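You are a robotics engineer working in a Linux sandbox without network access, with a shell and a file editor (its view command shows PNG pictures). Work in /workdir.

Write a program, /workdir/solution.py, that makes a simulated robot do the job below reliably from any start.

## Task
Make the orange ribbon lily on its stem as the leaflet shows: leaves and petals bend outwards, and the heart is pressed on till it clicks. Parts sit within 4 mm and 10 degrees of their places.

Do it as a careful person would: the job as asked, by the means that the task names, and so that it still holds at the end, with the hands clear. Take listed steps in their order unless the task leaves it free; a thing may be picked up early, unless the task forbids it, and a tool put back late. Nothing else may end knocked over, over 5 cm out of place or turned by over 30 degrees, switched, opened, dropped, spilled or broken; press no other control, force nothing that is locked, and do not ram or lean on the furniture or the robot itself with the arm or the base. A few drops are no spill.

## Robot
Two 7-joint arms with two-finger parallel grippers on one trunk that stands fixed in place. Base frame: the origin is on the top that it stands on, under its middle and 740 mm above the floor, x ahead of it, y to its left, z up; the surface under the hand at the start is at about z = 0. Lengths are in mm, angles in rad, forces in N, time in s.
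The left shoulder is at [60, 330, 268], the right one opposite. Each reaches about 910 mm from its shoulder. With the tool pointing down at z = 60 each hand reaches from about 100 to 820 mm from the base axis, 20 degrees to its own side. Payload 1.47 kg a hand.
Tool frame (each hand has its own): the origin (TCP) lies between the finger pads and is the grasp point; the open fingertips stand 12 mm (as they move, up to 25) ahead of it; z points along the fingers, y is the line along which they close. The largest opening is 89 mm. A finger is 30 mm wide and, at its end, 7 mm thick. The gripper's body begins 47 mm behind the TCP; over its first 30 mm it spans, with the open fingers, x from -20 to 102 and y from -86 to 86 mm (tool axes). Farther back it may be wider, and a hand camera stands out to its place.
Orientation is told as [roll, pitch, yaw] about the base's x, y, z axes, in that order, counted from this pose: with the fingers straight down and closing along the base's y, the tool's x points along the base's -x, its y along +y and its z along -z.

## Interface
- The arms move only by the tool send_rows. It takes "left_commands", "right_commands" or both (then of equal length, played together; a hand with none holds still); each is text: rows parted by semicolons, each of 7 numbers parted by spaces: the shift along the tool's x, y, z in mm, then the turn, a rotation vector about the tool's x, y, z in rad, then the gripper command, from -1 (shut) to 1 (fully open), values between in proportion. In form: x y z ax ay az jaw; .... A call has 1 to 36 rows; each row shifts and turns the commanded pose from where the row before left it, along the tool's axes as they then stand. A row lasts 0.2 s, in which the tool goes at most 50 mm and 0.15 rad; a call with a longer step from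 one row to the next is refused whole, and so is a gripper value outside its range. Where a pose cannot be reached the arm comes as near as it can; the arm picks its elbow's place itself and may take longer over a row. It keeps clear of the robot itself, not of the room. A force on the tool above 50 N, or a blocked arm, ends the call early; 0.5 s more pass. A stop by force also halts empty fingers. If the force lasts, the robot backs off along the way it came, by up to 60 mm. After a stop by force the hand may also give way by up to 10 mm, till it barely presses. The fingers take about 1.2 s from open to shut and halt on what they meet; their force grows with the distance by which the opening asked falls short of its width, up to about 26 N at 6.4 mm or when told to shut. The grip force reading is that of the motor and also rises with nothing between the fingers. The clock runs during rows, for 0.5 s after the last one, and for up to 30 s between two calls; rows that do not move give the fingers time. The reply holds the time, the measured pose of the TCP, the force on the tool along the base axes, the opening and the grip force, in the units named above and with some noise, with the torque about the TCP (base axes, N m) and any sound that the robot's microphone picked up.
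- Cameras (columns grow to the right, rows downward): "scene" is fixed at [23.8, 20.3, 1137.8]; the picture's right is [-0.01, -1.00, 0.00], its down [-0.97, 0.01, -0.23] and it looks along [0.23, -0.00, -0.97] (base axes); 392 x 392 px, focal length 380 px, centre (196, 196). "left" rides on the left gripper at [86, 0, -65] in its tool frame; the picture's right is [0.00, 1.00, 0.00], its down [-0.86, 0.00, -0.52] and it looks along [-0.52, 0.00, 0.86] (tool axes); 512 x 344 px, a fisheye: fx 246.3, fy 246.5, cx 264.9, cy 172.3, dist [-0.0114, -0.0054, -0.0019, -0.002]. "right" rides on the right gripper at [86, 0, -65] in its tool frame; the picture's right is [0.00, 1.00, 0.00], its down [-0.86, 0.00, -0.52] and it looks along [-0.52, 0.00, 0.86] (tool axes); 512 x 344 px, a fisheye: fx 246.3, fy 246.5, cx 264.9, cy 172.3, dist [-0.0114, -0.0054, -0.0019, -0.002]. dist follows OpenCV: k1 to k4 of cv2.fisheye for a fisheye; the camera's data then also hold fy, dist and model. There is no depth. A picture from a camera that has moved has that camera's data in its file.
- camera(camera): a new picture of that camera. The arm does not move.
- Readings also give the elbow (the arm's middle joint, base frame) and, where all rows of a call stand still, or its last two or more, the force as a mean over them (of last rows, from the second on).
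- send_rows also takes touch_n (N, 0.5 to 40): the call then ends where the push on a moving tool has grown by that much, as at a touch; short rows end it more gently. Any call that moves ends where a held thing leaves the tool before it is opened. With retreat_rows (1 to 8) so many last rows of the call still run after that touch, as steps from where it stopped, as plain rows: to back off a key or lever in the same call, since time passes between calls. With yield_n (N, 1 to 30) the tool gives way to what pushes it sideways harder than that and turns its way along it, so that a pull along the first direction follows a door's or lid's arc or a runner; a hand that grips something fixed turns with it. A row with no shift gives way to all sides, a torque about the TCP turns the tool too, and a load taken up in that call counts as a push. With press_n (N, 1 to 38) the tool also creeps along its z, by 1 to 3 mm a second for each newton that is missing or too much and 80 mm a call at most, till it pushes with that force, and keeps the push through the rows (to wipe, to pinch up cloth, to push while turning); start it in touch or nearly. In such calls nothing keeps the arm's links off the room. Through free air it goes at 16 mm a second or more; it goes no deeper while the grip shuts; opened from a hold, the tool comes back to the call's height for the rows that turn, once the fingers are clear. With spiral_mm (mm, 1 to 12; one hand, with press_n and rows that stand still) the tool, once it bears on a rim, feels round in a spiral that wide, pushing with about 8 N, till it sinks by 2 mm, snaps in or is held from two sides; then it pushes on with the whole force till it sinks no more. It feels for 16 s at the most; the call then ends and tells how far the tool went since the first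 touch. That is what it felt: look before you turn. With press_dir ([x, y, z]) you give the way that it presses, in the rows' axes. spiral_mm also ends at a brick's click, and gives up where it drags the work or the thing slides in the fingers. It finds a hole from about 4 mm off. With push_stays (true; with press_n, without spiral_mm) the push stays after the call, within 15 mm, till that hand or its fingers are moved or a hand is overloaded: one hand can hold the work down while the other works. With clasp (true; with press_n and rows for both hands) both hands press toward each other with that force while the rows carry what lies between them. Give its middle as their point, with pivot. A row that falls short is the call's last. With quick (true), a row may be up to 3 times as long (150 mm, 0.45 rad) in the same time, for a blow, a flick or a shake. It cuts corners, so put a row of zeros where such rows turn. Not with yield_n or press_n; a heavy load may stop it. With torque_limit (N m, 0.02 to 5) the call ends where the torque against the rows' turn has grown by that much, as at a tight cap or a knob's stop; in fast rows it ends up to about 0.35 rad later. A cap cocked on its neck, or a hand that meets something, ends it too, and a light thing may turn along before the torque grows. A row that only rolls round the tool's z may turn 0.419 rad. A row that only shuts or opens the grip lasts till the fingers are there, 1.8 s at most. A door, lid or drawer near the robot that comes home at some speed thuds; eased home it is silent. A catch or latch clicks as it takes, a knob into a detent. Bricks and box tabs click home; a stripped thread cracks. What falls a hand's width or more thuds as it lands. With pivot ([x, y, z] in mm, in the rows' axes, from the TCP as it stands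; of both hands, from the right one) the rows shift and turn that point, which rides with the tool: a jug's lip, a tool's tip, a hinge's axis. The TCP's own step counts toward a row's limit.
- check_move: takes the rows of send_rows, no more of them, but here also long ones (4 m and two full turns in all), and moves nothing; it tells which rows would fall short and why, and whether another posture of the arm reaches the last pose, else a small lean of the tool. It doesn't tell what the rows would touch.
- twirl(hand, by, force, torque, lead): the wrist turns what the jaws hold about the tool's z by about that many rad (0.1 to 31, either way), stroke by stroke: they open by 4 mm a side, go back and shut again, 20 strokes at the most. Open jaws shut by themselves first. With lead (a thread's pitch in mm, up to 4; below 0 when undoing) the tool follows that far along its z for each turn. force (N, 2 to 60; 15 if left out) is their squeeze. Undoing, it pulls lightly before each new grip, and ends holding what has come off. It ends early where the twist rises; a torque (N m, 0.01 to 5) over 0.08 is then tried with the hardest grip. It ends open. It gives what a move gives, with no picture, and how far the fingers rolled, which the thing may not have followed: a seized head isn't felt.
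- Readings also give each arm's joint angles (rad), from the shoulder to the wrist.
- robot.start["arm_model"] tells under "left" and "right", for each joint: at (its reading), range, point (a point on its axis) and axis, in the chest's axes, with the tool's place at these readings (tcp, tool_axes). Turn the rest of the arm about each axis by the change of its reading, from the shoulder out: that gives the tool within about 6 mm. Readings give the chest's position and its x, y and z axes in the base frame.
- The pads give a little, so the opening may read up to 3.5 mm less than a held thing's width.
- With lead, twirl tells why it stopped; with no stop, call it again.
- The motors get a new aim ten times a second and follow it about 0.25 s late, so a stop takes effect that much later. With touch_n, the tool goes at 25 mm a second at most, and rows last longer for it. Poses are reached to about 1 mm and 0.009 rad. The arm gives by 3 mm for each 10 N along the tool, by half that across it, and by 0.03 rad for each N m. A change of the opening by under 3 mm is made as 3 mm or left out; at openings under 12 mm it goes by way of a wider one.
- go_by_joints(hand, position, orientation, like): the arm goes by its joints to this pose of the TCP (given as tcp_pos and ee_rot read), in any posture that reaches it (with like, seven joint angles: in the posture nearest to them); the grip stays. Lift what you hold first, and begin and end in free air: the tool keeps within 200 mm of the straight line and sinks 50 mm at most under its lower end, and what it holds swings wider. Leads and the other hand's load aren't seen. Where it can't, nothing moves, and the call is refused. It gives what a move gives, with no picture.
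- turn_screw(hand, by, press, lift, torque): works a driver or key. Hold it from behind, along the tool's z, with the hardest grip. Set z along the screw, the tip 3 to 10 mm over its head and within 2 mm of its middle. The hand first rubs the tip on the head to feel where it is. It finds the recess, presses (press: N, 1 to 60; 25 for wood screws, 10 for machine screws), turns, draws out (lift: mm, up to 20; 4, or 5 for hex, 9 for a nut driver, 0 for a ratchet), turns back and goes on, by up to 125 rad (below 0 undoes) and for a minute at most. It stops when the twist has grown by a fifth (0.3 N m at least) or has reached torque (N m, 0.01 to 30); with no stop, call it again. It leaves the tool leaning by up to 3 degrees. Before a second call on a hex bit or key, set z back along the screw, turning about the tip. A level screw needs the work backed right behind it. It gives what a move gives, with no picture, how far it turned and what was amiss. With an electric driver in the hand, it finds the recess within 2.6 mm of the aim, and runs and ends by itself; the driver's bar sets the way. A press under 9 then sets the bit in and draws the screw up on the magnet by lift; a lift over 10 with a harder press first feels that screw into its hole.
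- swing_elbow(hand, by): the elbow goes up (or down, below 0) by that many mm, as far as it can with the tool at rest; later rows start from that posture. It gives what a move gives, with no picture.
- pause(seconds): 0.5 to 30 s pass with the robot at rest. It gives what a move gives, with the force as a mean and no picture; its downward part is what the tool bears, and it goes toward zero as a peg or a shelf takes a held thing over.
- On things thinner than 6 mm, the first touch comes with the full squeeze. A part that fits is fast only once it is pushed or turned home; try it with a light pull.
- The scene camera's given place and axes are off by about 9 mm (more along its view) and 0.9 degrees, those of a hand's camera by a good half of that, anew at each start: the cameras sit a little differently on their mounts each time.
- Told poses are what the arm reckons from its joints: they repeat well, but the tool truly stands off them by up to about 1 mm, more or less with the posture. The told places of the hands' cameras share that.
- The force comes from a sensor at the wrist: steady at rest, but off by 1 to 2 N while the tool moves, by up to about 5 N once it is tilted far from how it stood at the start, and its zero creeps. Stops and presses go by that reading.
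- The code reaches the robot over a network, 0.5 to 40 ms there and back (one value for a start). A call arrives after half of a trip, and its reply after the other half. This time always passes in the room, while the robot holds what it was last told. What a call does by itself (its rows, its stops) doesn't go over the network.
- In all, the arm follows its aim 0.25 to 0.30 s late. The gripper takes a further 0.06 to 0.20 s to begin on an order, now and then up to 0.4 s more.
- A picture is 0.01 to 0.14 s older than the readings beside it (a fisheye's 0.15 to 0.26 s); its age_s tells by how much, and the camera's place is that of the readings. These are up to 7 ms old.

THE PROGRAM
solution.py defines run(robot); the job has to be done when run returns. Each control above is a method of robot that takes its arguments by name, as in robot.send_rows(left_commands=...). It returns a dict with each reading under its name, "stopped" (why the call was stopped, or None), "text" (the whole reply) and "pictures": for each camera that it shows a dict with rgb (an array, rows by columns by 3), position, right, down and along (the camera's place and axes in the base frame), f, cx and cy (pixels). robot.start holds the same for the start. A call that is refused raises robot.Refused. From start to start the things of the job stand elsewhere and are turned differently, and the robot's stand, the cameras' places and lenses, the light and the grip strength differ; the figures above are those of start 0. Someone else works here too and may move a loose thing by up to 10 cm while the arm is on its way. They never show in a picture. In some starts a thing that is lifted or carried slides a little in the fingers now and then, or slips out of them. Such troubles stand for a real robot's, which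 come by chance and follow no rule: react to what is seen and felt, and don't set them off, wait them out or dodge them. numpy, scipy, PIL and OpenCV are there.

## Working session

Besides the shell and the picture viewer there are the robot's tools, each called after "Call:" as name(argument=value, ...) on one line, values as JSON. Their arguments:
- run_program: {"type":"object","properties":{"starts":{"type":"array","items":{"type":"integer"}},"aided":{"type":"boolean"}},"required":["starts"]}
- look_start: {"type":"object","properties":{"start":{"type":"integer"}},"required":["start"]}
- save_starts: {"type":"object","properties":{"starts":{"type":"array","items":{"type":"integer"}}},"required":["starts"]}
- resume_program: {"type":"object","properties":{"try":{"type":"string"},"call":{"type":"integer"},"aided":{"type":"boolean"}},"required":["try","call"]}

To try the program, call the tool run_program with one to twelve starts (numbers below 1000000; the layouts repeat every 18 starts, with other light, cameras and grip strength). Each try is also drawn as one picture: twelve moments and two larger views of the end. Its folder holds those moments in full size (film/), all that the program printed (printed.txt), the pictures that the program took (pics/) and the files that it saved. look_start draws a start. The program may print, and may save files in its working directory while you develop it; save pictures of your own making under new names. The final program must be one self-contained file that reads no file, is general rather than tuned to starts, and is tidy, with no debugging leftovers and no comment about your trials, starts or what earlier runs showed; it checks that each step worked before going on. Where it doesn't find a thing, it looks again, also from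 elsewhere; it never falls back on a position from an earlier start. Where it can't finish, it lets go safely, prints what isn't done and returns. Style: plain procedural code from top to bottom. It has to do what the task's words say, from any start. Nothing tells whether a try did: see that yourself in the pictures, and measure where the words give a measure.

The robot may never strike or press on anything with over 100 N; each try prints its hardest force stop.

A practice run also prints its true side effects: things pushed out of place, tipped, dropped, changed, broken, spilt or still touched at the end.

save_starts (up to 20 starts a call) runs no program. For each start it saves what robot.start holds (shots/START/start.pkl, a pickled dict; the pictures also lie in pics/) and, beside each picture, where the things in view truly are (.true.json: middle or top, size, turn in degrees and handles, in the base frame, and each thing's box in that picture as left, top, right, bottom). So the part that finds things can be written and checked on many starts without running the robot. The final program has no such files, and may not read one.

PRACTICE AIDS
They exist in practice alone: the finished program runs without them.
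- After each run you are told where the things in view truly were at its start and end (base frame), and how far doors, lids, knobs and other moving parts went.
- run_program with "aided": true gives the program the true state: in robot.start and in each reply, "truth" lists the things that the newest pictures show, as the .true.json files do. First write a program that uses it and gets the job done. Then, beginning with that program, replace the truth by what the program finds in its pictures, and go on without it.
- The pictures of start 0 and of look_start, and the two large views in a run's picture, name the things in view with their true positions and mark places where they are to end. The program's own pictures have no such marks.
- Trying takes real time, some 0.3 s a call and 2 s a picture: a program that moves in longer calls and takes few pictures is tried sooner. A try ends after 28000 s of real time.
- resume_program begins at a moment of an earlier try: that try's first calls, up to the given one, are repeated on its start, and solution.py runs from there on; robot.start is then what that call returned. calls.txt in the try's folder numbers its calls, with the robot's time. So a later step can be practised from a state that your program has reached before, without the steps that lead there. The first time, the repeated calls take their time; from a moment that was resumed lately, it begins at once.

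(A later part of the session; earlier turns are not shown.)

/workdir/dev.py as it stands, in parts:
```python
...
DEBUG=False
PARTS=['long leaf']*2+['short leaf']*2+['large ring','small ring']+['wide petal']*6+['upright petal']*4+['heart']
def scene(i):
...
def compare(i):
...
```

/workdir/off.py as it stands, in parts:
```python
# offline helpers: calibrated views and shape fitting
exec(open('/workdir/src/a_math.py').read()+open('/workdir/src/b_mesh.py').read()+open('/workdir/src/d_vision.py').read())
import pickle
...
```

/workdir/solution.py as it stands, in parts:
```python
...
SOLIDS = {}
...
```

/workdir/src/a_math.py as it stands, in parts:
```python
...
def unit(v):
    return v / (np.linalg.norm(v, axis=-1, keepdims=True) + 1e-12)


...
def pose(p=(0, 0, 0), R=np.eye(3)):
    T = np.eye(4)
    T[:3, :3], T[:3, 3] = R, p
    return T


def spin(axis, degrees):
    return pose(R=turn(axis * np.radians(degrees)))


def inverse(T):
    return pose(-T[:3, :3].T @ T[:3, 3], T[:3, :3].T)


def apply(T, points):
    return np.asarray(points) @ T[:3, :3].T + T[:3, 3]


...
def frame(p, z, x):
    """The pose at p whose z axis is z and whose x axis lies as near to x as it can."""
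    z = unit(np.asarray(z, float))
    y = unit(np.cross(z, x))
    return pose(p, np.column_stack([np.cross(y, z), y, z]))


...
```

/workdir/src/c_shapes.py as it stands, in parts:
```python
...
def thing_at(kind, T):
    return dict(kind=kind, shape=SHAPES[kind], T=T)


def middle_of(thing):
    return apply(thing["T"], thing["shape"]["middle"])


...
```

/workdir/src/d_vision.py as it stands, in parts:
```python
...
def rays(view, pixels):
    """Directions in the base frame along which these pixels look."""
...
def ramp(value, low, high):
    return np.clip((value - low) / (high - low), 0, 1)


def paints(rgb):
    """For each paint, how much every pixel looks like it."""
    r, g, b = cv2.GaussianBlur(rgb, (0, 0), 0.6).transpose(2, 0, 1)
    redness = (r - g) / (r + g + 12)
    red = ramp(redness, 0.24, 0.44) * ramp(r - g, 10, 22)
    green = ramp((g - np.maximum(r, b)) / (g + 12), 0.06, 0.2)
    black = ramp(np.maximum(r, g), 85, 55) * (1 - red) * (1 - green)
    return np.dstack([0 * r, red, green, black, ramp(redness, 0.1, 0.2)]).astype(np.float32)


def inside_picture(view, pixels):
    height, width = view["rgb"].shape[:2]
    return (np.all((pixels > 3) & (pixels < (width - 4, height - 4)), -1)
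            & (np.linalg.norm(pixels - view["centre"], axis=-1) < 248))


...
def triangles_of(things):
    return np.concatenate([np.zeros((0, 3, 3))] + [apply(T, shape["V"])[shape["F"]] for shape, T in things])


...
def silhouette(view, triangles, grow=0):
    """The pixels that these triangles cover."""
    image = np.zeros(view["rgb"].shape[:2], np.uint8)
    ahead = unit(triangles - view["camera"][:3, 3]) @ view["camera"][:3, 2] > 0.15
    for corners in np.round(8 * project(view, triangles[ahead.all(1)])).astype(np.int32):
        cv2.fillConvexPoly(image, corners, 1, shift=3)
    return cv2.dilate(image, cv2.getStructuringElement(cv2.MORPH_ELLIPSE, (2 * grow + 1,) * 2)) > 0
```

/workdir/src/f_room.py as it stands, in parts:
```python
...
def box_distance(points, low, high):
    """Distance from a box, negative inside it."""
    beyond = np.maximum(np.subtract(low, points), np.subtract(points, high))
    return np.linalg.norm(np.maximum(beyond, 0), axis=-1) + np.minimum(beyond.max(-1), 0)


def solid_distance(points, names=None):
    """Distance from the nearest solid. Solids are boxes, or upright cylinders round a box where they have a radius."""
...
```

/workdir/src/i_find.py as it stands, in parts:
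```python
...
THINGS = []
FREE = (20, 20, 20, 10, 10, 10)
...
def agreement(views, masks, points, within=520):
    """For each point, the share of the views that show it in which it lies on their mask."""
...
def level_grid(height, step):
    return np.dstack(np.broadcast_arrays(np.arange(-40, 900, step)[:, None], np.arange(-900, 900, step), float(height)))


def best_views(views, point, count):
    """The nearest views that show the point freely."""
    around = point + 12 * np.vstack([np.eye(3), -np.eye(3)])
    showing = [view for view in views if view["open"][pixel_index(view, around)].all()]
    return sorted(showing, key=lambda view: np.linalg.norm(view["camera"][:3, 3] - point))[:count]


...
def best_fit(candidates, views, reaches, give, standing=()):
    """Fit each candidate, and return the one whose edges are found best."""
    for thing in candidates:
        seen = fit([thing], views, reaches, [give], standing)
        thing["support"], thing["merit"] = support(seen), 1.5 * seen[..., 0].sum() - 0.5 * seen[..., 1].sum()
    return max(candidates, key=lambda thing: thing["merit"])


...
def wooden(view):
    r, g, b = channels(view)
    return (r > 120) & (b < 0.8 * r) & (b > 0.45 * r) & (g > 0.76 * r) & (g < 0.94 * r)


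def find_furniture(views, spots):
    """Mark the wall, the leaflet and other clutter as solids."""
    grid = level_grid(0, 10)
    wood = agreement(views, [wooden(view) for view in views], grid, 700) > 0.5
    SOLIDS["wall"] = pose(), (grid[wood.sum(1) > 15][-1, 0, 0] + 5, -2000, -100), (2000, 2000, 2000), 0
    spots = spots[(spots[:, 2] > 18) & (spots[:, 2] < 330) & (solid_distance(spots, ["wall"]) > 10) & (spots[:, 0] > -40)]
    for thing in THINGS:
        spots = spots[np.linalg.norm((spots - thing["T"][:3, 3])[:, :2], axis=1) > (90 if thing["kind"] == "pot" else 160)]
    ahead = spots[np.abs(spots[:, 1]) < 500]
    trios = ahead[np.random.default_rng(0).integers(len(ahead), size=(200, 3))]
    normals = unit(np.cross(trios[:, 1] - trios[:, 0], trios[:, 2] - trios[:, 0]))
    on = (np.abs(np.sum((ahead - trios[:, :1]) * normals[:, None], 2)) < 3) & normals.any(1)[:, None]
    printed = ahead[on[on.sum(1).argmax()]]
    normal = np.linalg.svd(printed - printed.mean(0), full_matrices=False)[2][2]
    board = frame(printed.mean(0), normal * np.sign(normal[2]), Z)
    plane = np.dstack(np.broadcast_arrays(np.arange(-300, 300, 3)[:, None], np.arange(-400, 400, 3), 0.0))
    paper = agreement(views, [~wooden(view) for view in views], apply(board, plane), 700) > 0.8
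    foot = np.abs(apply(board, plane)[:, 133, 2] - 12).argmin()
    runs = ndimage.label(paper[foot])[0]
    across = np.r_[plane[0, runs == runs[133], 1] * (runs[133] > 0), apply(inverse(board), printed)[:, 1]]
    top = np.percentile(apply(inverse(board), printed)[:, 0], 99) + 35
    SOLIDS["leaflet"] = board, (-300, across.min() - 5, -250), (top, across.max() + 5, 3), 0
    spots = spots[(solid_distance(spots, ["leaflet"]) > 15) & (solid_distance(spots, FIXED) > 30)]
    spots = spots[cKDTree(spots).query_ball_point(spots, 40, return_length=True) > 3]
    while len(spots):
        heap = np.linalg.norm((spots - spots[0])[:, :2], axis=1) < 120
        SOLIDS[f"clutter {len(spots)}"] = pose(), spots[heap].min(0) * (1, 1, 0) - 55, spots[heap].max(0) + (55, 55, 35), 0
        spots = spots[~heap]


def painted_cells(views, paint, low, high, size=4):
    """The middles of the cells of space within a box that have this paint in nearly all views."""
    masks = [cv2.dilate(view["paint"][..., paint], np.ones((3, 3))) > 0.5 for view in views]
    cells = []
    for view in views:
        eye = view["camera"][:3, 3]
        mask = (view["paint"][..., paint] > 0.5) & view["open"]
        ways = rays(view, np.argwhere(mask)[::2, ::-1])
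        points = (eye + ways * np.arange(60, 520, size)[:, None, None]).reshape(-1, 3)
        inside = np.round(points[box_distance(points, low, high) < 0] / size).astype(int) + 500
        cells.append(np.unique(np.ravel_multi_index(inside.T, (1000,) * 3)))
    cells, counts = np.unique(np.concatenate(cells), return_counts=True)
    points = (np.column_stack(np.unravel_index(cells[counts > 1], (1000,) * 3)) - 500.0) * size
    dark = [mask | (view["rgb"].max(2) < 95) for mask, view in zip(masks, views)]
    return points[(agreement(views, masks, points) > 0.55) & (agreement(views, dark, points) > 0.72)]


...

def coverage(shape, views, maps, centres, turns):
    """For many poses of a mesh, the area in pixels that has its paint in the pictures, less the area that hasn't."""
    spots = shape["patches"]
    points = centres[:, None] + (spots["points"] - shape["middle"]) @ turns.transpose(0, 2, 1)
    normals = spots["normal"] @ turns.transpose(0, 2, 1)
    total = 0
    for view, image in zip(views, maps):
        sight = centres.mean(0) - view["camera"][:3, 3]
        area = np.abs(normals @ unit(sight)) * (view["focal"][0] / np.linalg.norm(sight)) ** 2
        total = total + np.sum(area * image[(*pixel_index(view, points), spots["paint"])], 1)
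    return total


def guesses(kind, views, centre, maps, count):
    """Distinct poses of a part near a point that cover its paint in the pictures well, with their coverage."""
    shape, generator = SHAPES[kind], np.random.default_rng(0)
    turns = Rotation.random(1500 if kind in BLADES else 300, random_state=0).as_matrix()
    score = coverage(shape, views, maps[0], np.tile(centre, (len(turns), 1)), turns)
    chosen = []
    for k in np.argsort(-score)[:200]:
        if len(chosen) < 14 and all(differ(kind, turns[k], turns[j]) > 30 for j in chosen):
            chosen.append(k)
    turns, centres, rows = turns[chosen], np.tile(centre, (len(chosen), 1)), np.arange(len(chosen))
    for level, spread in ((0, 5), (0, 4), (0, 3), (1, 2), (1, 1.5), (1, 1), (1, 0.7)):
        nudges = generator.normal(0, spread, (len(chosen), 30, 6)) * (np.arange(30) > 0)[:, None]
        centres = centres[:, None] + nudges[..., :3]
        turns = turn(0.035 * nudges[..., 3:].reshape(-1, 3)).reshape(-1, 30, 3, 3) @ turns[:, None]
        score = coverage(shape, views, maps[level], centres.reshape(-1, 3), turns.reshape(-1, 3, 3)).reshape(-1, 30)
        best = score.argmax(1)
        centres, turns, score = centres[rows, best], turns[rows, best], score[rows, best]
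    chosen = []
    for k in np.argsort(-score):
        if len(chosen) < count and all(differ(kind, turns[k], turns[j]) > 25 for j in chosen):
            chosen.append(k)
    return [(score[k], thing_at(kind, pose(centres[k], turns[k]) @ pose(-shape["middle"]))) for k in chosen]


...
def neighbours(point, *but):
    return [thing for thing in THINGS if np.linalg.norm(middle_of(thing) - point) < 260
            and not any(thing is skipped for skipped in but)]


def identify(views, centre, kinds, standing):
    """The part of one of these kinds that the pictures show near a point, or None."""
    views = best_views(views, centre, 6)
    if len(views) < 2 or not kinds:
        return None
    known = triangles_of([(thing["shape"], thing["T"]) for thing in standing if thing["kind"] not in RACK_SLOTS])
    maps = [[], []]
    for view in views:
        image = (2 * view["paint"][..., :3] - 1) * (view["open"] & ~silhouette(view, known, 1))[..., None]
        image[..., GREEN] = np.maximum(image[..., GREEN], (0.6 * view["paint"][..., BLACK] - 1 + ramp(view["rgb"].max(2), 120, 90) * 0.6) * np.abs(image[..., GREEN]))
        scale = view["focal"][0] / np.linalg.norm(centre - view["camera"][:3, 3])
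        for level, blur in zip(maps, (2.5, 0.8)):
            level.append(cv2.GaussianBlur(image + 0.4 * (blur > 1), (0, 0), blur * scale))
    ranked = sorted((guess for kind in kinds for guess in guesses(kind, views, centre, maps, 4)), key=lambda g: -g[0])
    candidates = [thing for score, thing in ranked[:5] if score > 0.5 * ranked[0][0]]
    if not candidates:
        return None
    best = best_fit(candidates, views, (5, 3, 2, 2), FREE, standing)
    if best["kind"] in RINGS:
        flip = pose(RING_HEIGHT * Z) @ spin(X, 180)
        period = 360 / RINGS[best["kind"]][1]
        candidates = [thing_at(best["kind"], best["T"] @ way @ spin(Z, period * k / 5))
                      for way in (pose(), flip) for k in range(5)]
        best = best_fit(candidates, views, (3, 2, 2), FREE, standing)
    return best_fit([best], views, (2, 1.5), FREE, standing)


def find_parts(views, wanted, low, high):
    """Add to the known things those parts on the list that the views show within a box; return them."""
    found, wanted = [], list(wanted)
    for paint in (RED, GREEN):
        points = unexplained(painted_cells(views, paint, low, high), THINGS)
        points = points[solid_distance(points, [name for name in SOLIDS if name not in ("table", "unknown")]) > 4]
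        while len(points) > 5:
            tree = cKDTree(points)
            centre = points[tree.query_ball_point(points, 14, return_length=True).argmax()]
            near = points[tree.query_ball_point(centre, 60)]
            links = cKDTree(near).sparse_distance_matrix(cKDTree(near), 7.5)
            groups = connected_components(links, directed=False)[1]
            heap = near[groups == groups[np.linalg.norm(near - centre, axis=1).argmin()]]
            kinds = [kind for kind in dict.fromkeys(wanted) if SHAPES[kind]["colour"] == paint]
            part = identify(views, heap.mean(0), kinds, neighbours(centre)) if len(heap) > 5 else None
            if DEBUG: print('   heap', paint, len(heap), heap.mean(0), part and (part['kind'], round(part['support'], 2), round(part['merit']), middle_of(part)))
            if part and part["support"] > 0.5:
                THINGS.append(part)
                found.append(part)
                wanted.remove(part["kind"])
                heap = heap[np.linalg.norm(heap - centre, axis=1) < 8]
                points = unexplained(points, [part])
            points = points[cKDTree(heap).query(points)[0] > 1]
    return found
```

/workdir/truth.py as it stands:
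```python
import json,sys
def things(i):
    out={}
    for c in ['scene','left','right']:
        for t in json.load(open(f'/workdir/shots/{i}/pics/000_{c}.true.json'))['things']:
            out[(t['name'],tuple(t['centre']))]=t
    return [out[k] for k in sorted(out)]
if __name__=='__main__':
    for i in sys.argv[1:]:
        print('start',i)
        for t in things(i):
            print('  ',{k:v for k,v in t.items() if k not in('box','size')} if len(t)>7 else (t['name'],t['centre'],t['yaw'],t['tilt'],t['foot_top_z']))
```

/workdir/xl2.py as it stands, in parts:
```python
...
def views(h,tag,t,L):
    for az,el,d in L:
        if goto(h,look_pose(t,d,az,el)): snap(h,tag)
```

View /workdir/v/a.png

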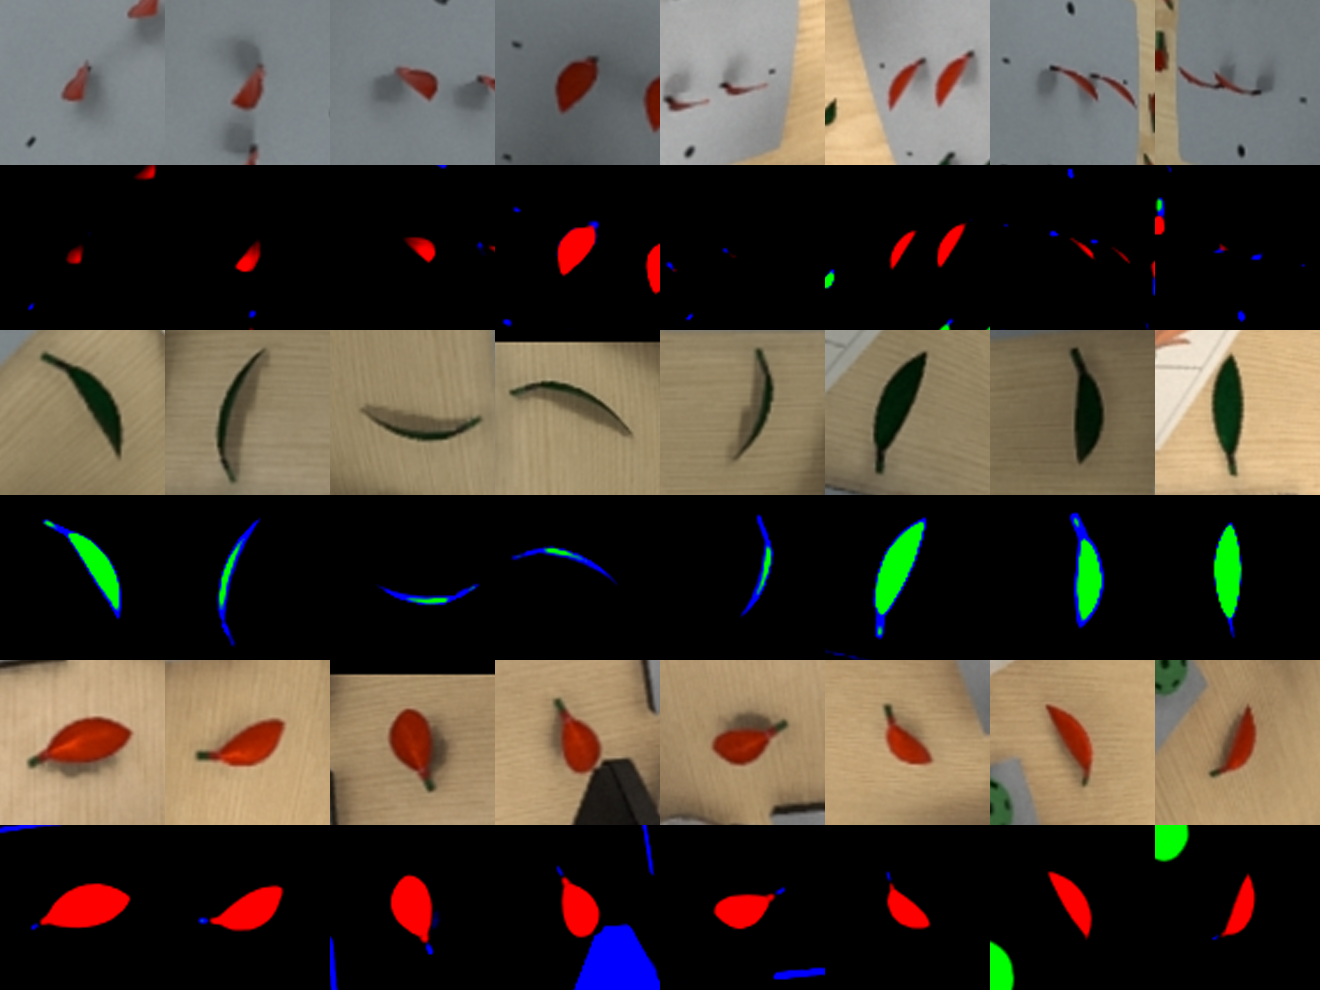

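```bash
cd /workdir; python - <<'E'
s=open('/workdir/src/d_vision.py').read()
a=s.index('    redness = (r - g)'); b=s.index('def inside_picture')
s=s[:a]+'''    red = ramp((r - 2 * g + b) / (r + g + 12), 0.07, 0.2) * ramp(r - g, 10, 22)
    light = np.maximum(r, g)
    ground = cv2.GaussianBlur(cv2.morphologyEx(light, cv2.MORPH_CLOSE, np.ones((15, 15))), (0, 0), 2)
    black = np.maximum(ramp(light, 80, 50), ramp(light / (ground + 1), 0.68, 0.45)) * (1 - red)
    green = np.maximum(ramp((g - np.maximum(r, b)) / (g + 12), 0.06, 0.2), 0.7 * black)
    return np.dstack([0 * r, red, green, black, ramp((r - g) / (r + g + 12), 0.1, 0.2)]).astype(np.float32)


'''+s[b:]
open('/workdir/src/d_vision.py','w').write(s)
s=open('/workdir/src/i_find.py').read()
a=s.index('def painted_cells'); b=s.index('def coverage')
s=s[:a]+'''def telling_pixels(view, things):
    """The pixels that neither the gripper nor one of these known things accounts for."""
    triangles = [apply(thing["T"], thing["shape"]["V"])[thing["shape"]["F"]] for thing in things]
    for k, thing in enumerate(things):
        if thing["kind"] in RACK_SLOTS:
            normal = thing["shape"]["normal"] @ thing["T"][:3, :3].T
            facing = np.sum(normal * (view["camera"][:3, 3] - triangles[k][:, 0]), 1) > 0
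            triangles[k] = split(triangles[k][facing & (np.abs(normal[:, 2]) < 0.5)], 5)
    return view["open"] & ~silhouette(view, np.concatenate([np.zeros((0, 3, 3)), *triangles]), 1)


def split(triangles, rounds):
    """Cut long triangles in two again and again, so that they follow the fisheye's bent lines."""
    for _ in range(rounds):
        longest = np.linalg.norm(triangles - np.roll(triangles, -1, 1), axis=2).argmax(1)
        a, b, c = (triangles[np.arange(len(triangles)), (longest + k) % 3] for k in range(3))
        triangles = np.concatenate([np.stack([a, (a + b) / 2, c], 1), np.stack([(a + b) / 2, b, c], 1)])
    return triangles


def painted_cells(views, masks, low, high, size=3):
    """The middles of the cells of space within a box that lie on the masks of at least two views."""
    cells = []
    for view, mask in zip(views, masks):
        ways = rays(view, np.argwhere(mask)[:, ::-1]).astype(np.float32)
        eye = view["camera"][:3, 3]
        depths = np.arange(max(60, box_distance(eye, low, high)), 520, size, dtype=np.float32)
        points = (eye + ways * depths[:, None, None]).reshape(-1, 3)
        inside = np.round(points[np.all((points > low) & (points < high), 1)] / size).astype(int) + 500
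        cells.append(np.unique(np.ravel_multi_index(inside.T, (1000,) * 3)))
    cells, counts = np.unique(np.concatenate(cells), return_counts=True)
    return (np.column_stack(np.unravel_index(cells[counts > 1], (1000,) * 3)) - 500.0) * size


'''+s[b:]
s=s.replace('(spots["points"] - shape["middle"])','(spots["points"] - spots["points"].mean(0))').replace('@ pose(-shape["middle"]))) for k in chosen]','@ pose(-heart))) for k in chosen]').replace('    return [(score[k], thing_at','    heart = shape["patches"]["points"].mean(0)\n    return [(score[k], thing_at').replace('heart','pivot')
a=s.index('    known = triangles_of('); b=s.index('        scale = view')
s=s[:a]+'''    maps = [[], []]
    for view in views:
        image = (2 * view["paint"][..., :3] - 1) * telling_pixels(view, standing)[..., None]
'''+s[b:]
a=s.index('def find_parts')
s=s[:a]+'''def find_parts(views, wanted, low, high):
    """Add to the known things those parts on the list that the views show within a box; return them."""
    found, wanted = [], list(wanted)
    telling = [telling_pixels(view, THINGS) for view in views]
    for paint in (RED, GREEN):
        painted = [cv2.dilate(view["paint"][..., paint], np.ones((2, 2))) > 0.45 for view in views]
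        sure = [(view["paint"][..., paint] > 0.75) & tells for view, tells in zip(views, telling)]
        points = painted_cells(views, sure, low, high)
        points = points[agreement(views, painted, points) > 0.6]
        points = points[solid_distance(points, [name for name in SOLIDS if name not in ("table", "unknown")]) > 3]
        for _ in range(len(wanted) + 12):
            kinds = [kind for kind in dict.fromkeys(wanted) if SHAPES[kind]["colour"] == paint]
            fresh = agreement(views, [mask & tells for mask, tells in zip(painted, telling)], points)
            score = fresh - 1.5 * (1 - agreement(views, painted, points))
            points, score = points[score > 0.1], score[score > 0.1]
            if not kinds or len(points) < 6:
                break
            links = cKDTree(points).sparse_distance_matrix(cKDTree(points), 6.5, output_type="coo_matrix")
            peak = np.bincount(links.row, score[links.col] ** 3).argmax()
            groups = connected_components(links, directed=False)[1]
            heap = (groups == groups[peak]) & (np.linalg.norm(points - points[peak], axis=1) < 50)
            centre = np.average(points[heap], 0, score[heap] ** 4)
            part = identify(views, centre, kinds, neighbours(centre))
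            if DEBUG: print('   heap', paint, heap.sum(), score[peak].round(2), centre, part and (part['kind'], round(part['support'], 2), round(part['merit']), middle_of(part)))
            if part and part["support"] > 0.6:
                THINGS.append(part)
                found.append(part)
                wanted.remove(part["kind"])
                telling = [tells & telling_pixels(view, [part]) for view, tells in zip(views, telling)]
                heap &= np.linalg.norm(points - points[peak], axis=1) < 5
            points = points[~heap]
    return found
'''
open('/workdir/src/i_find.py','w').write(s)
E
cat > t.py <<'E'
import dev
from dev import *
dev.DEBUG=len(sys.argv)==2
for i in map(int,sys.argv[1:]):
    V=scene(i); t=time.time()
    F=find_parts(V,PARTS,(0,-800,0),(800,800,70)); print(i,len(F),round(time.time()-t),'min support',round(min(f['support'] for f in F),2),compare(i),flush=True)
    pickle.dump([(t['kind'],t['T']) for t in F],open(f'cache/parts{i}.pkl','wb'))
E
python t.py 0 | sed 's/array//g;s/np.float64//g'
```

```text
   heap 1 1600 1.0 [   5.98 -685.42   52.34] ('wide petal', (0.4), 18, ([  -7.07, -686.11,   20.39]))
   heap 1 1343 1.0 [137.64 473.79  14.28] ('wide petal', (0.95), 312, ([140.53, 474.51,   0.17]))
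   heap 1 2017 1.0 [178.61 199.55  19.73] ('wide petal', (0.93), 260, ([177.4 , 200.67,   5.41]))
   heap 1 1522 1.0 [284.1  312.01  42.8 ] ('wide petal', (0.94), 277, ([287.85, 312.55,  28.75]))
   heap 1 1619 1.0 [352.87 494.82  14.94] ('wide petal', (0.94), 347, ([357.64, 496.41,   0.54]))
   heap 1 1580 1.0 [417.9  264.49  19.65] ('wide petal', (0.9), 332, ([414.72, 270.81,   8.64]))
   heap 1 621 1.0 [354.94 -26.46   7.01] ('upright petal', (0.94), 330, ([355.55, -30.28,   2.17]))
   heap 1 924 1.0 [295.53 177.55  10.4 ] ('wide petal', (0.85), 309, ([288.14, 187.73,   1.96]))
   heap 1 708 1.0 [ 88.44 -93.53   8.05] ('upright petal', (0.9), 224, ([ 81.74, -97.42,   1.65]))
   heap 1 869 1.0 [490.37 -60.9   56.91] ('upright petal', (0.25), -47, ([492.72, -62.35,  48.96]))
   heap 1 382 0.86 [272.61 -35.     9.55] ('heart', (0.88), 188, ([284.55, -33.11,   7.78]))
   heap 1 247 1.0 [ 269.5  -225.8    42.84] ('upright petal', (0.86), 155, ([ 272.57, -228.6 ,   37.33]))
   heap 1 214 1.0 [ 266.36 -168.64   35.37] ('upright petal', (0.85), 158, ([ 272.49, -170.6 ,   37.26]))
   heap 2 2079 1.0 [  50.69 -692.02   21.42] ('large ring', (0.35), 12, ([  64.17, -697.58,   15.23]))
   heap 2 682 1.0 [128.61   0.54  11.19] ('small ring', (0.85), 291, ([127.05,   0.2 ,   4.91]))
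   heap 2 3153 1.0 [186.36 359.52  22.16] ('large ring', (0.86), 503, ([186.21, 358.75,  19.35]))
   heap 2 616 1.0 [ 364.01 -228.78   37.21] ('short leaf', (0.91), 226, ([ 367.22, -228.35,   24.71]))
   heap 2 1152 1.0 [ 369.39 -170.69   53.06] ('long leaf', (0.95), 354, ([ 377.45, -170.52,   40.35]))
   heap 2 368 1.0 [  68.39 -704.89   37.35] ('long leaf', (0.36), 14, ([  59.49, -688.21,   28.63]))
   heap 2 317 1.0 [ 311.92 -426.62    8.13] ('short leaf', (0.86), 268, ([ 301.51, -429.07,    1.69]))
   heap 2 615 1.0 [ 501.34 -234.96   10.54] ('long leaf', (0.89), 426, ([ 501.24, -247.62,    2.69]))
0 17 15 min support 0.85 []
```

```bash
cd /workdir; export OMP_NUM_THREADS=1 OPENBLAS_NUM_THREADS=1; (python t.py 1 2 3 4 5 6 7 8 9 > o1 &  python t.py 10 11 12 13 14 15 16 17 > o2; wait); cat o1 o2 | sed 's/array//g;s/np.float64//g'
```

```text
1 16 15 min support 0.75 [('short leaf', [382.0, -530.0, 3.0], 204.2, 69, 3, -85, (0.94)), ('small ring', [257.0, 332.0, 21.0], 1.6, 0, 7, -1, (0.79))]
2 14 15 min support 0.77 [('upright petal', [464.0, -173.0, 9.0], 168.1, 76, 2, -162, (0.86))]
3 17 14 min support 0.79 []
4 17 15 min support 0.74 [('small ring', [215.0, 348.0, 7.0], 1.3, 0, 138, 41, (0.81)), ('upright petal', [498.0, -41.0, 9.0], 178.6, 75, 3, 180, (0.8))]
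5 16 15 min support 0.62 [('short leaf', [499.0, -61.0, 4.0], 144.4, 71, 3, -158, (0.93)), ('wide petal', [61.0, 431.0, 1.0], 6.5, 44, 25, 180, (0.62))]
6 17 14 min support 0.67 [('long leaf', [493.0, -388.0, 2.0], 4.1, 70, 72, 4, (0.67))]
7 17 13 min support 0.83 []
8 16 14 min support 0.76 [('short leaf', [426.0, -391.0, 3.0], 181.7, 67, 2, -90, (0.91)), ('small ring', [222.0, 195.0, 14.0], 1.0, 90, 90, -45, (0.76))]
9 16 13 min support 0.78 [('missing', 'large ring', [467.0, 527.0, 13.0]), ('small ring', [195.0, 307.0, 7.0], 1.5, 0, 172, -2, (0.87))]
10 16 15 min support 0.81 [('long leaf', [226.0, -181.0, 13.0], 205.9, 92, 2, 43, (0.95))]
11 17 14 min support 0.7 []
12 17 15 min support 0.78 []
13 17 15 min support 0.72 [('small ring', [237.0, 375.0, 7.0], 2.0, 0, 142, -41, (0.72))]
14 15 20 min support 0.79 [('missing', 'large ring', [448.0, 178.0, 21.0]), ('short leaf', [360.0, -448.0, 3.0], 179.4, 69, 3, -93, (0.92)), ('small ring', [251.0, 436.0, 7.0], 1.9, 180, 179, 37, (0.92))]
15 17 14 min support 0.63 [('long leaf', [484.0, -78.0, 2.0], 3.5, 70, 79, 5, (0.63)), ('small ring', [209.0, 471.0, 7.0], 2.7, 0, 140, 11, (0.8))]
16 17 14 min support 0.67 []
17 16 15 min support 0.79 [('short leaf', [366.0, -405.0, 3.0], 138.0, 69, 3, -97, (0.91))]
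```

```bash
cd /workdir; export OMP_NUM_THREADS=1 OPENBLAS_NUM_THREADS=1; sed -i 's/(view\["paint"\]\[..., paint\] > 0.75) \& tells/(view["paint"][..., paint] > 0.55) \& tells/' src/i_find.py; (for i in 1 2 9; do python t.py $i; done > o1 &  for i in 14 5 10; do python t.py $i; done > o2; wait); cat o1 o2 | sed 's/array//g;s/np.float64//g' | grep -v "(0.[89]"; grep min o1 o2 | sed 's/array//g;s/np.float64//g'
```

```text
   heap 1 1226 1.0 [  24.14 -699.02   16.59] ('wide petal', (0.4), 13, ([  20.3 , -708.67,    1.32]))
   heap 1 1071 1.0 [ 529.94 -129.82   55.39] ('wide petal', (0.26), -42, ([ 532.82, -124.34,   52.5 ]))
   heap 1 412 1.0 [  34.65 -783.44   20.24] None
   heap 1 76 1.0 [  48.43 -791.01   54.75] None
   heap 1 18 1.0 [  34.5  -723.83   38.17] None
   heap 2 775 1.0 [ 100.82 -788.76   18.07] ('large ring', (0.45), 40, ([ 108.8 , -790.47,    9.61]))
   heap 2 1128 1.0 [257.24 332.34  21.2 ] ('small ring', (0.79), 334, ([258.26, 332.55,  20.12]))
   heap 2 2883 1.0 [348.73 141.    23.62] ('large ring', (0.75), 451, ([348.44, 138.22,  19.28]))
   heap 2 8312 1.0 [502.43 762.61  27.51] ('short leaf', (0.02), -106, ([520.68, 749.03,  16.69]))
   heap 2 7598 1.0 [538.13 742.21  13.45] ('short leaf', (0.02), -130, ([532.13, 724.19,  24.34]))
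   heap 2 2721 1.0 [548.18 778.28  26.99] ('short leaf', (0.04), -67, ([592.09, 773.42,  27.64]))
   heap 2 5037 1.0 [582.19 743.03  18.94] ('short leaf', (0.01), -104, ([598.23, 734.21,  14.93]))
   heap 2 2636 1.0 [599.32 711.9    9.  ] ('short leaf', (0.01), -90, ([617.87, 728.41,  21.43]))
   heap 2 815 1.0 [673.02 669.65  38.13] ('short leaf', (0.01), -80, ([687.8 , 686.79,  31.6 ]))
   heap 2 78 1.0 [603.46 771.46   3.38] ('long leaf', (0.02), -92, ([633.08, 760.74,  13.43]))
   heap 2 278 1.0 [529.78 785.81  66.94] ('short leaf', (0.02), -60, ([536.2 , 813.32,  92.5 ]))
   heap 2 188 1.0 [605.77 617.94  62.  ] None
   heap 2 64 1.0 [640.41 704.72  57.89] ('short leaf', (0.0), -50, ([620.35, 730.18,  81.36]))
   heap 2 2155 1.0 [565.95 675.87  58.53] ('short leaf', (0.01), -90, ([588.84, 698.65,  70.45]))
   heap 2 49 1.0 [ 115.11 -794.     56.29] ('short leaf', (0.37), 8, ([ 119.7 , -772.75,   24.85]))
   heap 2 84 1.0 [621.58 666.42  66.  ] ('short leaf', (0.03), -62, ([626.84, 694.54,  86.91]))
   heap 1 1095 1.0 [   8.61 -644.49   22.38] ('wide petal', (0.38), 16, ([  12.73, -645.  ,    7.09]))
   heap 1 378 1.0 [   7.71 -573.11   12.19] ('wide petal', (0.33), 1, ([  21.03, -553.92,   -5.88]))
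   heap 1 997 1.0 [541.72  -1.86  55.49] ('upright petal', (0.26), -38, ([546.49,  -4.49,  47.35]))
   heap 1 283 1.0 [  10.42 -533.12   15.42] ('upright petal', (0.33), 1, ([  31.38, -548.62,    4.68]))
   heap 1 99 1.0 [   8.43 -619.26    8.11] ('upright petal', (0.3), -10, ([  18.  , -632.98,    8.59]))
   heap 1 12 0.17 [  13.01 -619.01   46.53] ('upright petal', (0.3), -7, ([  10.17, -625.87,   21.23]))
   heap 1 95 0.69 [ 290.07 -105.34   34.62] ('upright petal', (0.78), 144, ([ 295.56, -107.78,   37.25]))
   heap 1 24 0.69 [531.   193.34  29.29] None
   heap 1 4 0.64 [555.   195.08  69.  ] ('heart', (0.39), 22, ([560.19, 201.75,  53.79]))
   heap 1 42 0.44 [ 470.75 -176.49   11.74] None
   heap 1 28 0.25 [469.18 -49.82  11.36] None
   heap 2 2085 1.0 [340.42 540.64  13.91] ('large ring', (0.77), 451, ([340.41, 541.63,   5.49]))
   heap 2 7130 1.0 [501.52 762.69  32.54] ('short leaf', (0.02), -112, ([494.59, 757.5 ,  42.13]))
   heap 2 2336 1.0 [529.41 753.26  13.99] ('short leaf', (0.07), -82, ([537.8 , 744.32,  19.13]))
   heap 2 1318 1.0 [548.73 763.59  43.  ] ('short leaf', (0.07), -58, ([590.82, 766.56,  58.62]))
   heap 2 569 1.0 [571.04 764.88   8.36] ('short leaf', (0.1), -50, ([605.95, 771.88,   3.76]))
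   heap 2 303 1.0 [536.82 197.07  44.25] ('short leaf', (0.36), 12, ([554.76, 200.87,  28.31]))
   heap 2 112 1.0 [525.83 789.    10.74] ('short leaf', (0.06), -62, ([522.39, 782.64,  -8.03]))
   heap 1 1127 1.0 [546.46  13.82  54.94] ('wide petal', (0.25), -46, ([557.1 ,  16.24,  31.88]))
   heap 1 411 1.0 [509.42 436.99   6.35] ('wide petal', (0.68), 194, ([495.98, 445.45,   0.48]))
   heap 1 193 1.0 [ 324.67 -121.78   56.27] ('upright petal', (0.49), 83, ([ 326.43, -120.28,   47.37]))
   heap 1 6 1.0 [555.  212.4  69. ] ('upright petal', (0.47), 57, ([555.62, 212.61,  73.34]))
   heap 1 28 1.0 [530.78 207.52  29.24] None
   heap 1 3 0.19 [498.   413.88   9.02] None
   heap 2 9040 1.0 [494.35 770.28  44.24] ('long leaf', (0.07), -136, ([509.3 , 757.99,  64.81]))
   heap 2 2691 1.0 [512.76 754.59  14.5 ] ('long leaf', (0.08), -118, ([526.58, 762.33,  30.58]))
   heap 2 2641 1.0 [530.56 782.68  20.92] ('long leaf', (0.04), -120, ([561.32, 774.14,   9.19]))
   heap 2 2875 1.0 [547.94 774.77  52.17] ('long leaf', (0.08), -106, ([575.14, 759.01,  55.98]))
   heap 2 1749 1.0 [566.05 771.59  16.22] ('long leaf', (0.08), -92, ([585.9 , 793.96,   2.64]))
   heap 2 603 1.0 [581.16 793.32  26.23] ('long leaf', (0.06), -77, ([603.14, 783.23,  14.  ]))
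   heap 2 332 1.0 [535.67 212.9   44.49] ('short leaf', (0.33), 0, ([553.16, 214.09,  29.71]))
   heap 2 102 1.0 [601.06 725.15  61.29] ('long leaf', (0.03), -76, ([584.47, 748.6 ,  67.84]))
   heap 2 38 1.0 [ 251.8  -149.3    13.45] None
   heap 2 267 1.0 [ 166.63 -174.96    8.13] ('short leaf', (0.79), 184, ([ 175.8 , -172.27,    2.41]))
   heap 2 17 1.0 [492.83 405.52   5.76] None
   heap 2 2 1.0 [504.  801.   46.5] ('large ring', (0.02), -118, ([519.34, 802.57,  84.13]))
   heap 2 1 1.0 [558. 801.  18.] ('large ring', (0.02), -97, ([584.77, 797.46,   8.98]))
   heap 2 1 1.0 [564. 753.  69.] ('large ring', (0.05), -100, ([579.9 , 777.12,  76.03]))
9 16 21 min support 0.68 [('missing', 'large ring', [467.0, 527.0, 13.0]), ('wide petal', [497.0, 439.0, 3.0], 7.0, 62, 51, 124, (0.68))]
   heap 1 2842 1.0 [  23.68 -738.92   20.05] ('wide petal', (0.49), 42, ([  11.85, -745.72,    5.41]))
   heap 1 1452 1.0 [  40.89 -740.09   49.72] ('upright petal', (0.36), 8, ([  30.18, -745.83,   19.41]))
   heap 1 675 1.0 [  86.66 -197.95   10.26] ('upright petal', (0.79), 183, ([  89.31, -202.84,    3.05]))
   heap 1 1225 1.0 [549.91 -82.51  56.25] ('upright petal', (0.26), -38, ([556.55, -82.47,  45.03]))
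   heap 1 245 1.0 [  32.99 -654.      6.07] ('upright petal', (0.32), -2, ([  38.53, -661.55,    7.7 ]))
   heap 2 2194 1.0 [ 106.17 -748.41   23.14] ('large ring', (0.36), 16, ([ 113.02, -746.63,   17.07]))
   heap 2 573 1.0 [ 222.5  -786.08    8.25] ('short leaf', (0.2), -38, ([ 233.16, -776.75,    2.74]))
   heap 2 95 1.0 [ 123.17 -739.25   62.66] ('large ring', (0.35), 10, ([ 121.  , -736.68,   48.01]))
   heap 2 214 1.0 [ 369.26 -455.83    7.03] ('short leaf', (0.5), 88, ([ 362.8 , -445.15,   -1.99]))
   heap 2 173 0.69 [547.06 120.2   47.1 ] ('short leaf', (0.29), -15, ([553.81, 116.04,  34.9 ]))
   heap 2 31 1.0 [ 252.82 -249.51   14.09] None
   heap 2 2873 0.58 [511.14 701.11  20.12] None
   heap 2 22 0.29 [560.73 120.81  64.88] None
   heap 2 476 0.58 [524.41 696.93  57.19] None
   heap 2 10 0.29 [ 560.29 -105.99   62.68] None
   heap 2 80 0.38 [569.42 696.8   50.25] None
   heap 2 7 0.72 [540.   -80.99  27.31] None
   heap 2 10 0.38 [471.  755.1   5.7] None
   heap 2 69 0.29 [475.91 700.17  61.26] None
   heap 1 2041 1.0 [ 77.94 428.39  15.76] ('wide petal', (0.62), 130, ([ 67.38, 430.05,   0.51]))
   heap 1 1138 1.0 [550.5   33.94  56.24] ('upright petal', (0.22), -62, ([561.14,  31.31,  38.71]))
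   heap 2 4098 1.0 [485.47 783.82  45.1 ] ('short leaf', (0.02), -82, ([504.22, 798.28,  66.48]))
   heap 2 6838 1.0 [493.95 758.55  15.27] ('short leaf', (0.03), -137, ([491.55, 750.57,  27.06]))
   heap 2 4510 1.0 [533.43 775.01  32.63] ('short leaf', (0.01), -76, ([535.91, 801.86,  53.  ]))
   heap 2 2211 1.0 [551.15 747.87  17.04] ('short leaf', (0.07), -76, ([571.83, 763.03,  21.1 ]))
   heap 2 2838 1.0 [570.37 754.4   47.33] ('short leaf', (0.06), -79, ([574.75, 767.4 ,  28.43]))
   heap 2 1253 1.0 [586.56 773.54  12.45] ('short leaf', (0.07), -62, ([587.7 , 773.38,   9.37]))
   heap 2 344 1.0 [614.57 774.82  10.26] ('short leaf', (0.09), -53, ([608.74, 779.04, -17.73]))
   heap 2 318 1.0 [545.81 231.35  44.67] ('short leaf', (0.27), -19, ([548.28, 230.59,  35.41]))
   heap 2 143 1.0 [612.38 724.48  54.19] None
   heap 2 237 1.0 [507.21 -51.82   6.8 ] ('short leaf', (0.77), 230, ([499.7 , -60.44,   2.63]))
5 17 19 min support 0.62 [('wide petal', [61.0, 431.0, 1.0], 6.5, 44, 25, 180, (0.62))]
   heap 1 1288 1.0 [  20.63 -750.89   16.11] ('wide petal', (0.4), 24, ([  23.09, -744.14,   18.77]))
   heap 1 1096 1.0 [526.07 -86.96  55.71] ('upright petal', (0.3), -20, ([530.77, -87.13,  51.06]))
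   heap 1 17 1.0 [  29.29 -761.82   47.82] ('upright petal', (0.43), 14, ([  37.15, -746.49,   28.09]))
   heap 1 153 1.0 [  48.74 -745.77   66.8 ] ('upright petal', (0.33), 2, ([  29.09, -743.84,   21.06]))
   heap 1 23 0.72 [525.   114.71  28.46] None
   heap 1 8 1.0 [549.   113.95  69.  ] ('upright petal', (0.34), 6, ([551.6 , 114.46,  69.63]))
   heap 2 8811 1.0 [497.17 770.59  43.77] ('short leaf', (0.0), -120, ([519.57, 753.  ,  50.44]))
   heap 2 6245 1.0 [510.36 732.28  12.53] ('short leaf', (0.0), -113, ([523.49, 725.09,  36.53]))
   heap 2 2491 1.0 [524.05 778.82  16.79] ('short leaf', (0.01), -100, ([553.81, 766.62,  26.95]))
   heap 2 7239 1.0 [548.9  756.15  34.31] ('short leaf', (0.05), -86, ([569.23, 761.45,  27.43]))
   heap 2 1616 1.0 [561.53 790.48  43.69] ('short leaf', (0.05), -90, ([575.86, 779.74,  36.08]))
   heap 2 1890 1.0 [568.99 719.48   8.93] ('short leaf', (0.01), -110, ([586.54, 714.12,  -4.62]))
   heap 2 1293 1.0 [575.68 780.23   9.91] ('short leaf', (0.06), -82, ([579.37, 794.23,   6.59]))
   heap 2 3293 1.0 [610.49 652.36  46.28] ('long leaf', (0.13), -86, ([602.28, 666.12,  44.46]))
   heap 2 951 1.0 [597.05 716.44  53.75] ('short leaf', (0.0), -87, ([596.63, 738.74,  59.36]))
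   heap 2 722 1.0 [639.25 709.75  58.45] ('short leaf', (0.02), -78, ([657.59, 728.67,  44.31]))
   heap 2 966 1.0 [646.56 649.33  16.88] ('short leaf', (0.13), -44, ([657.17, 656.54,  16.02]))
   heap 2 217 0.72 [531.04 116.72  45.97] None
   heap 2 104 1.0 [ 217.45 -792.43    2.96] None
o1:1 15 23 min support 0.75 [('long leaf', [294.0, -159.0, 2.0], 178.6, 70, 1, -37, (0.95)), ('short leaf', [382.0, -530.0, 3.0], 204.2, 69, 3, -85, (0.94)), ('small ring', [257.0, 332.0, 21.0], 1.6, 0, 7, -1, (0.79))]
o1:2 14 19 min support 0.77 [('upright petal', [464.0, -173.0, 9.0], 168.1, 76, 2, -162, (0.85))]
o1:9 16 21 min support 0.68 [('missing', 'large ring', [467.0, 527.0, 13.0]), ('wide petal', [497.0, 439.0, 3.0], 7.0, 62, 51, 124, (0.68))]
o2:14 15 18 min support 0.79 [('missing', 'large ring', [448.0, 178.0, 21.0]), ('short leaf', [360.0, -448.0, 3.0], 179.4, 69, 3, -93, (0.92)), ('small ring', [251.0, 436.0, 7.0], 1.8, 180, 179, -37, (0.91))]
o2:5 17 19 min support 0.62 [('wide petal', [61.0, 431.0, 1.0], 6.5, 44, 25, 180, (0.62))]
o2:10 16 24 min support 0.81 [('long leaf', [226.0, -181.0, 13.0], 205.9, 92, 2, 43, (0.96))]
```

```bash
cd /workdir; export OMP_NUM_THREADS=1 OPENBLAS_NUM_THREADS=1; python - <<'E'
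s=open('/workdir/src/d_vision.py').read()
s=s.replace('''    black = np.maximum(ramp(light, 80, 50), ramp(light / (ground + 1), 0.68, 0.45)) * (1 - red)
    green = np.maximum(ramp((g - np.maximum(r, b)) / (g + 12), 0.06, 0.2), 0.7 * black)
''','''    dark = ramp(light / (ground + 1), 0.72, 0.5) * (1 - red)
    black = np.maximum(ramp(light, 80, 50) * (1 - red), dark)
    green = np.maximum(ramp((g - np.maximum(r, b)) / (g + 12), 0.06, 0.2), 0.85 * dark)
''')
open('/workdir/src/d_vision.py','w').write(s)
s=open('/workdir/src/i_find.py').read()
a=s.index('def find_furniture'); b=s.index('def telling_pixels')
s=s[:a]+'''def find_furniture(views, spots):
    """Mark as solids the wall behind the top and the leaflet, which is the plane with the most spots on it."""
    grid = level_grid(0, 10)
    wood = agreement(views, [wooden(view) for view in views], grid, 700) > 0.5
    SOLIDS["wall"] = pose(), (grid[wood.sum(1) > 15][-1, 0, 0] + 5, -2000, -100), (2000, 2000, 2000), 0
    spots = spots[(box_distance(spots, (300, -500, 25), (900, 500, 330)) < 0) & (solid_distance(spots, ["wall"]) > 0)]
    trios = spots[np.random.default_rng(0).integers(len(spots), size=(200, 3))]
    normals = unit(np.cross(trios[:, 1] - trios[:, 0], trios[:, 2] - trios[:, 0]))
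    on = (np.abs(np.sum((spots - trios[:, :1]) * normals[:, None], 2)) < 3) & normals.any(1)[:, None]
    printed = spots[on[on.sum(1).argmax()]]
    normal = np.linalg.svd(printed - printed.mean(0), full_matrices=False)[2][2]
    board = frame(printed.mean(0), normal * np.sign(normal[2]), Z)
    printed = apply(inverse(board), printed)
    across = np.arange(-400, 401, 2)
    foot = apply(board, across[:, None] * Y + X * (12 - board[2, 3]) / board[2, 0])
    runs = ndimage.label(agreement(views, [~wooden(view) for view in views], foot, 700) > 0.8)[0]
    width = np.r_[across[(runs == runs[len(runs) // 2]) & (runs > 0)], np.percentile(printed[:, 1], (1, 99))]
    SOLIDS["leaflet"] = board, (-300, width.min() - 3, -250), (np.percentile(printed[:, 0], 99) + 35, width.max() + 3, 3), 0


def find_clutter(spots):
    """Mark as solids the heaps of spots above the top that belong to nothing known."""
    spots = spots[(spots[:, 2] > 18) & (spots[:, 2] < 300) & (spots[:, 0] > -40)]
    spots = spots[solid_distance(spots, [*FIXED, "wall", "leaflet"]) > 30]
    spots = spots[cKDTree([middle_of(thing)[:2] for thing in THINGS]).query(spots[:, :2])[0] > 100]
    spots = spots[cKDTree(spots).query_ball_point(spots, 40, return_length=True) > 3]
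    while len(spots):
        heap = np.linalg.norm((spots - spots[0])[:, :2], axis=1) < 120
        SOLIDS[f"clutter {len(spots)}"] = pose(), spots[heap].min(0) * (1, 1, 0) - 55, spots[heap].max(0) + (55, 55, 35), 0
        spots = spots[~heap]


'''+s[b:]
s=s.replace('''area = np.abs(normals @ unit(sight)) * (view''','''area = (np.abs(normals @ unit(sight)) + 0.2 * np.linalg.norm(spots["normal"], axis=1)) * (view''')
s=s.replace('''ranked[:5] if score > 0.5 * ranked[0][0]]
    if not candidates:
        return None
''','''ranked[:6] if score > min(0.6 * ranked[0][0], ranked[0][0] - 150)]
''')
s=s.replace("views = best_views(views, centre, 6)\n    if len(views) < 2 or","views = best_views(views, centre, 8)\n    if len(views) < 2 or")
s=s.replace('''        flip = pose(RING_HEIGHT * Z) @ spin(X, 180)
        period = 360 / RINGS[best["kind"]][1]
        candidates = [thing_at(best["kind"], best["T"] @ way @ spin(Z, period * k / 5))
                      for way in (pose(), flip) for k in range(5)]
        best = best_fit(candidates, views, (3, 2, 2), FREE, standing)
''','''        kind, flip = best["kind"], pose(RING_HEIGHT * Z) @ spin(X, 180)
        level = pose(middle_of(best) - RING_HEIGHT / 2 * Z)
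        candidates = [thing_at(kind, T @ way) for T in (best["T"], level) for way in (pose(), flip)]
        best_fit(candidates, views, (4, 3, 2), FREE, standing)
        candidates = [thing_at(kind, thing["T"] @ spin(Z, 90 / RINGS[kind][1] * k))
                      for thing in candidates for k in range(4)]
        best = best_fit(candidates, views[:4], (2.5, 2, 1.5), FREE, standing)
''')
s=s.replace('not in ("table", "unknown")]) > 3]','not in ("table", "unknown")]) > np.clip(points[:, 2] / 2, 3, 20)]')
open('/workdir/src/i_find.py','w').write(s)
E
(python t.py 0 1 2 3 4 5 6 7 8 > o1 &  python t.py 9 10 11 12 13 14 15 16 17 > o2; wait); cat o1 o2 | sed 's/array//g;s/np.float64//g'
```

```text
0 17 24 min support 0.84 []
1 17 23 min support 0.76 [('small ring', [257.0, 332.0, 21.0], 1.6, 0, 5, 0, (0.8))]
2 17 27 min support 0.74 []
3 17 25 min support 0.83 []
4 17 29 min support 0.77 [('upright petal', [498.0, -41.0, 9.0], 178.5, 75, 3, -180, (0.77))]
5 16 34 min support 0.8 [('wide petal', [61.0, 431.0, 1.0], 259.0, 44, 44, -7, (0.9))]
6 17 23 min support 0.81 []
7 17 22 min support 0.73 []
8 17 25 min support 0.76 [('small ring', [222.0, 195.0, 14.0], 0.9, 90, 90, -45, (0.78))]
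9 17 25 min support 0.78 []
10 17 28 min support 0.79 []
11 17 25 min support 0.77 []
12 16 30 min support 0.8 [('upright petal', [320.0, -139.0, 38.0], 57.5, 3, 3, 0, (0.86))]
13 17 23 min support 0.76 []
14 17 30 min support 0.74 [('small ring', [251.0, 436.0, 7.0], 2.0, 180, 179, 15, (0.9))]
15 17 27 min support 0.76 []
16 17 23 min support 0.67 []
17 17 27 min support 0.8 []
```

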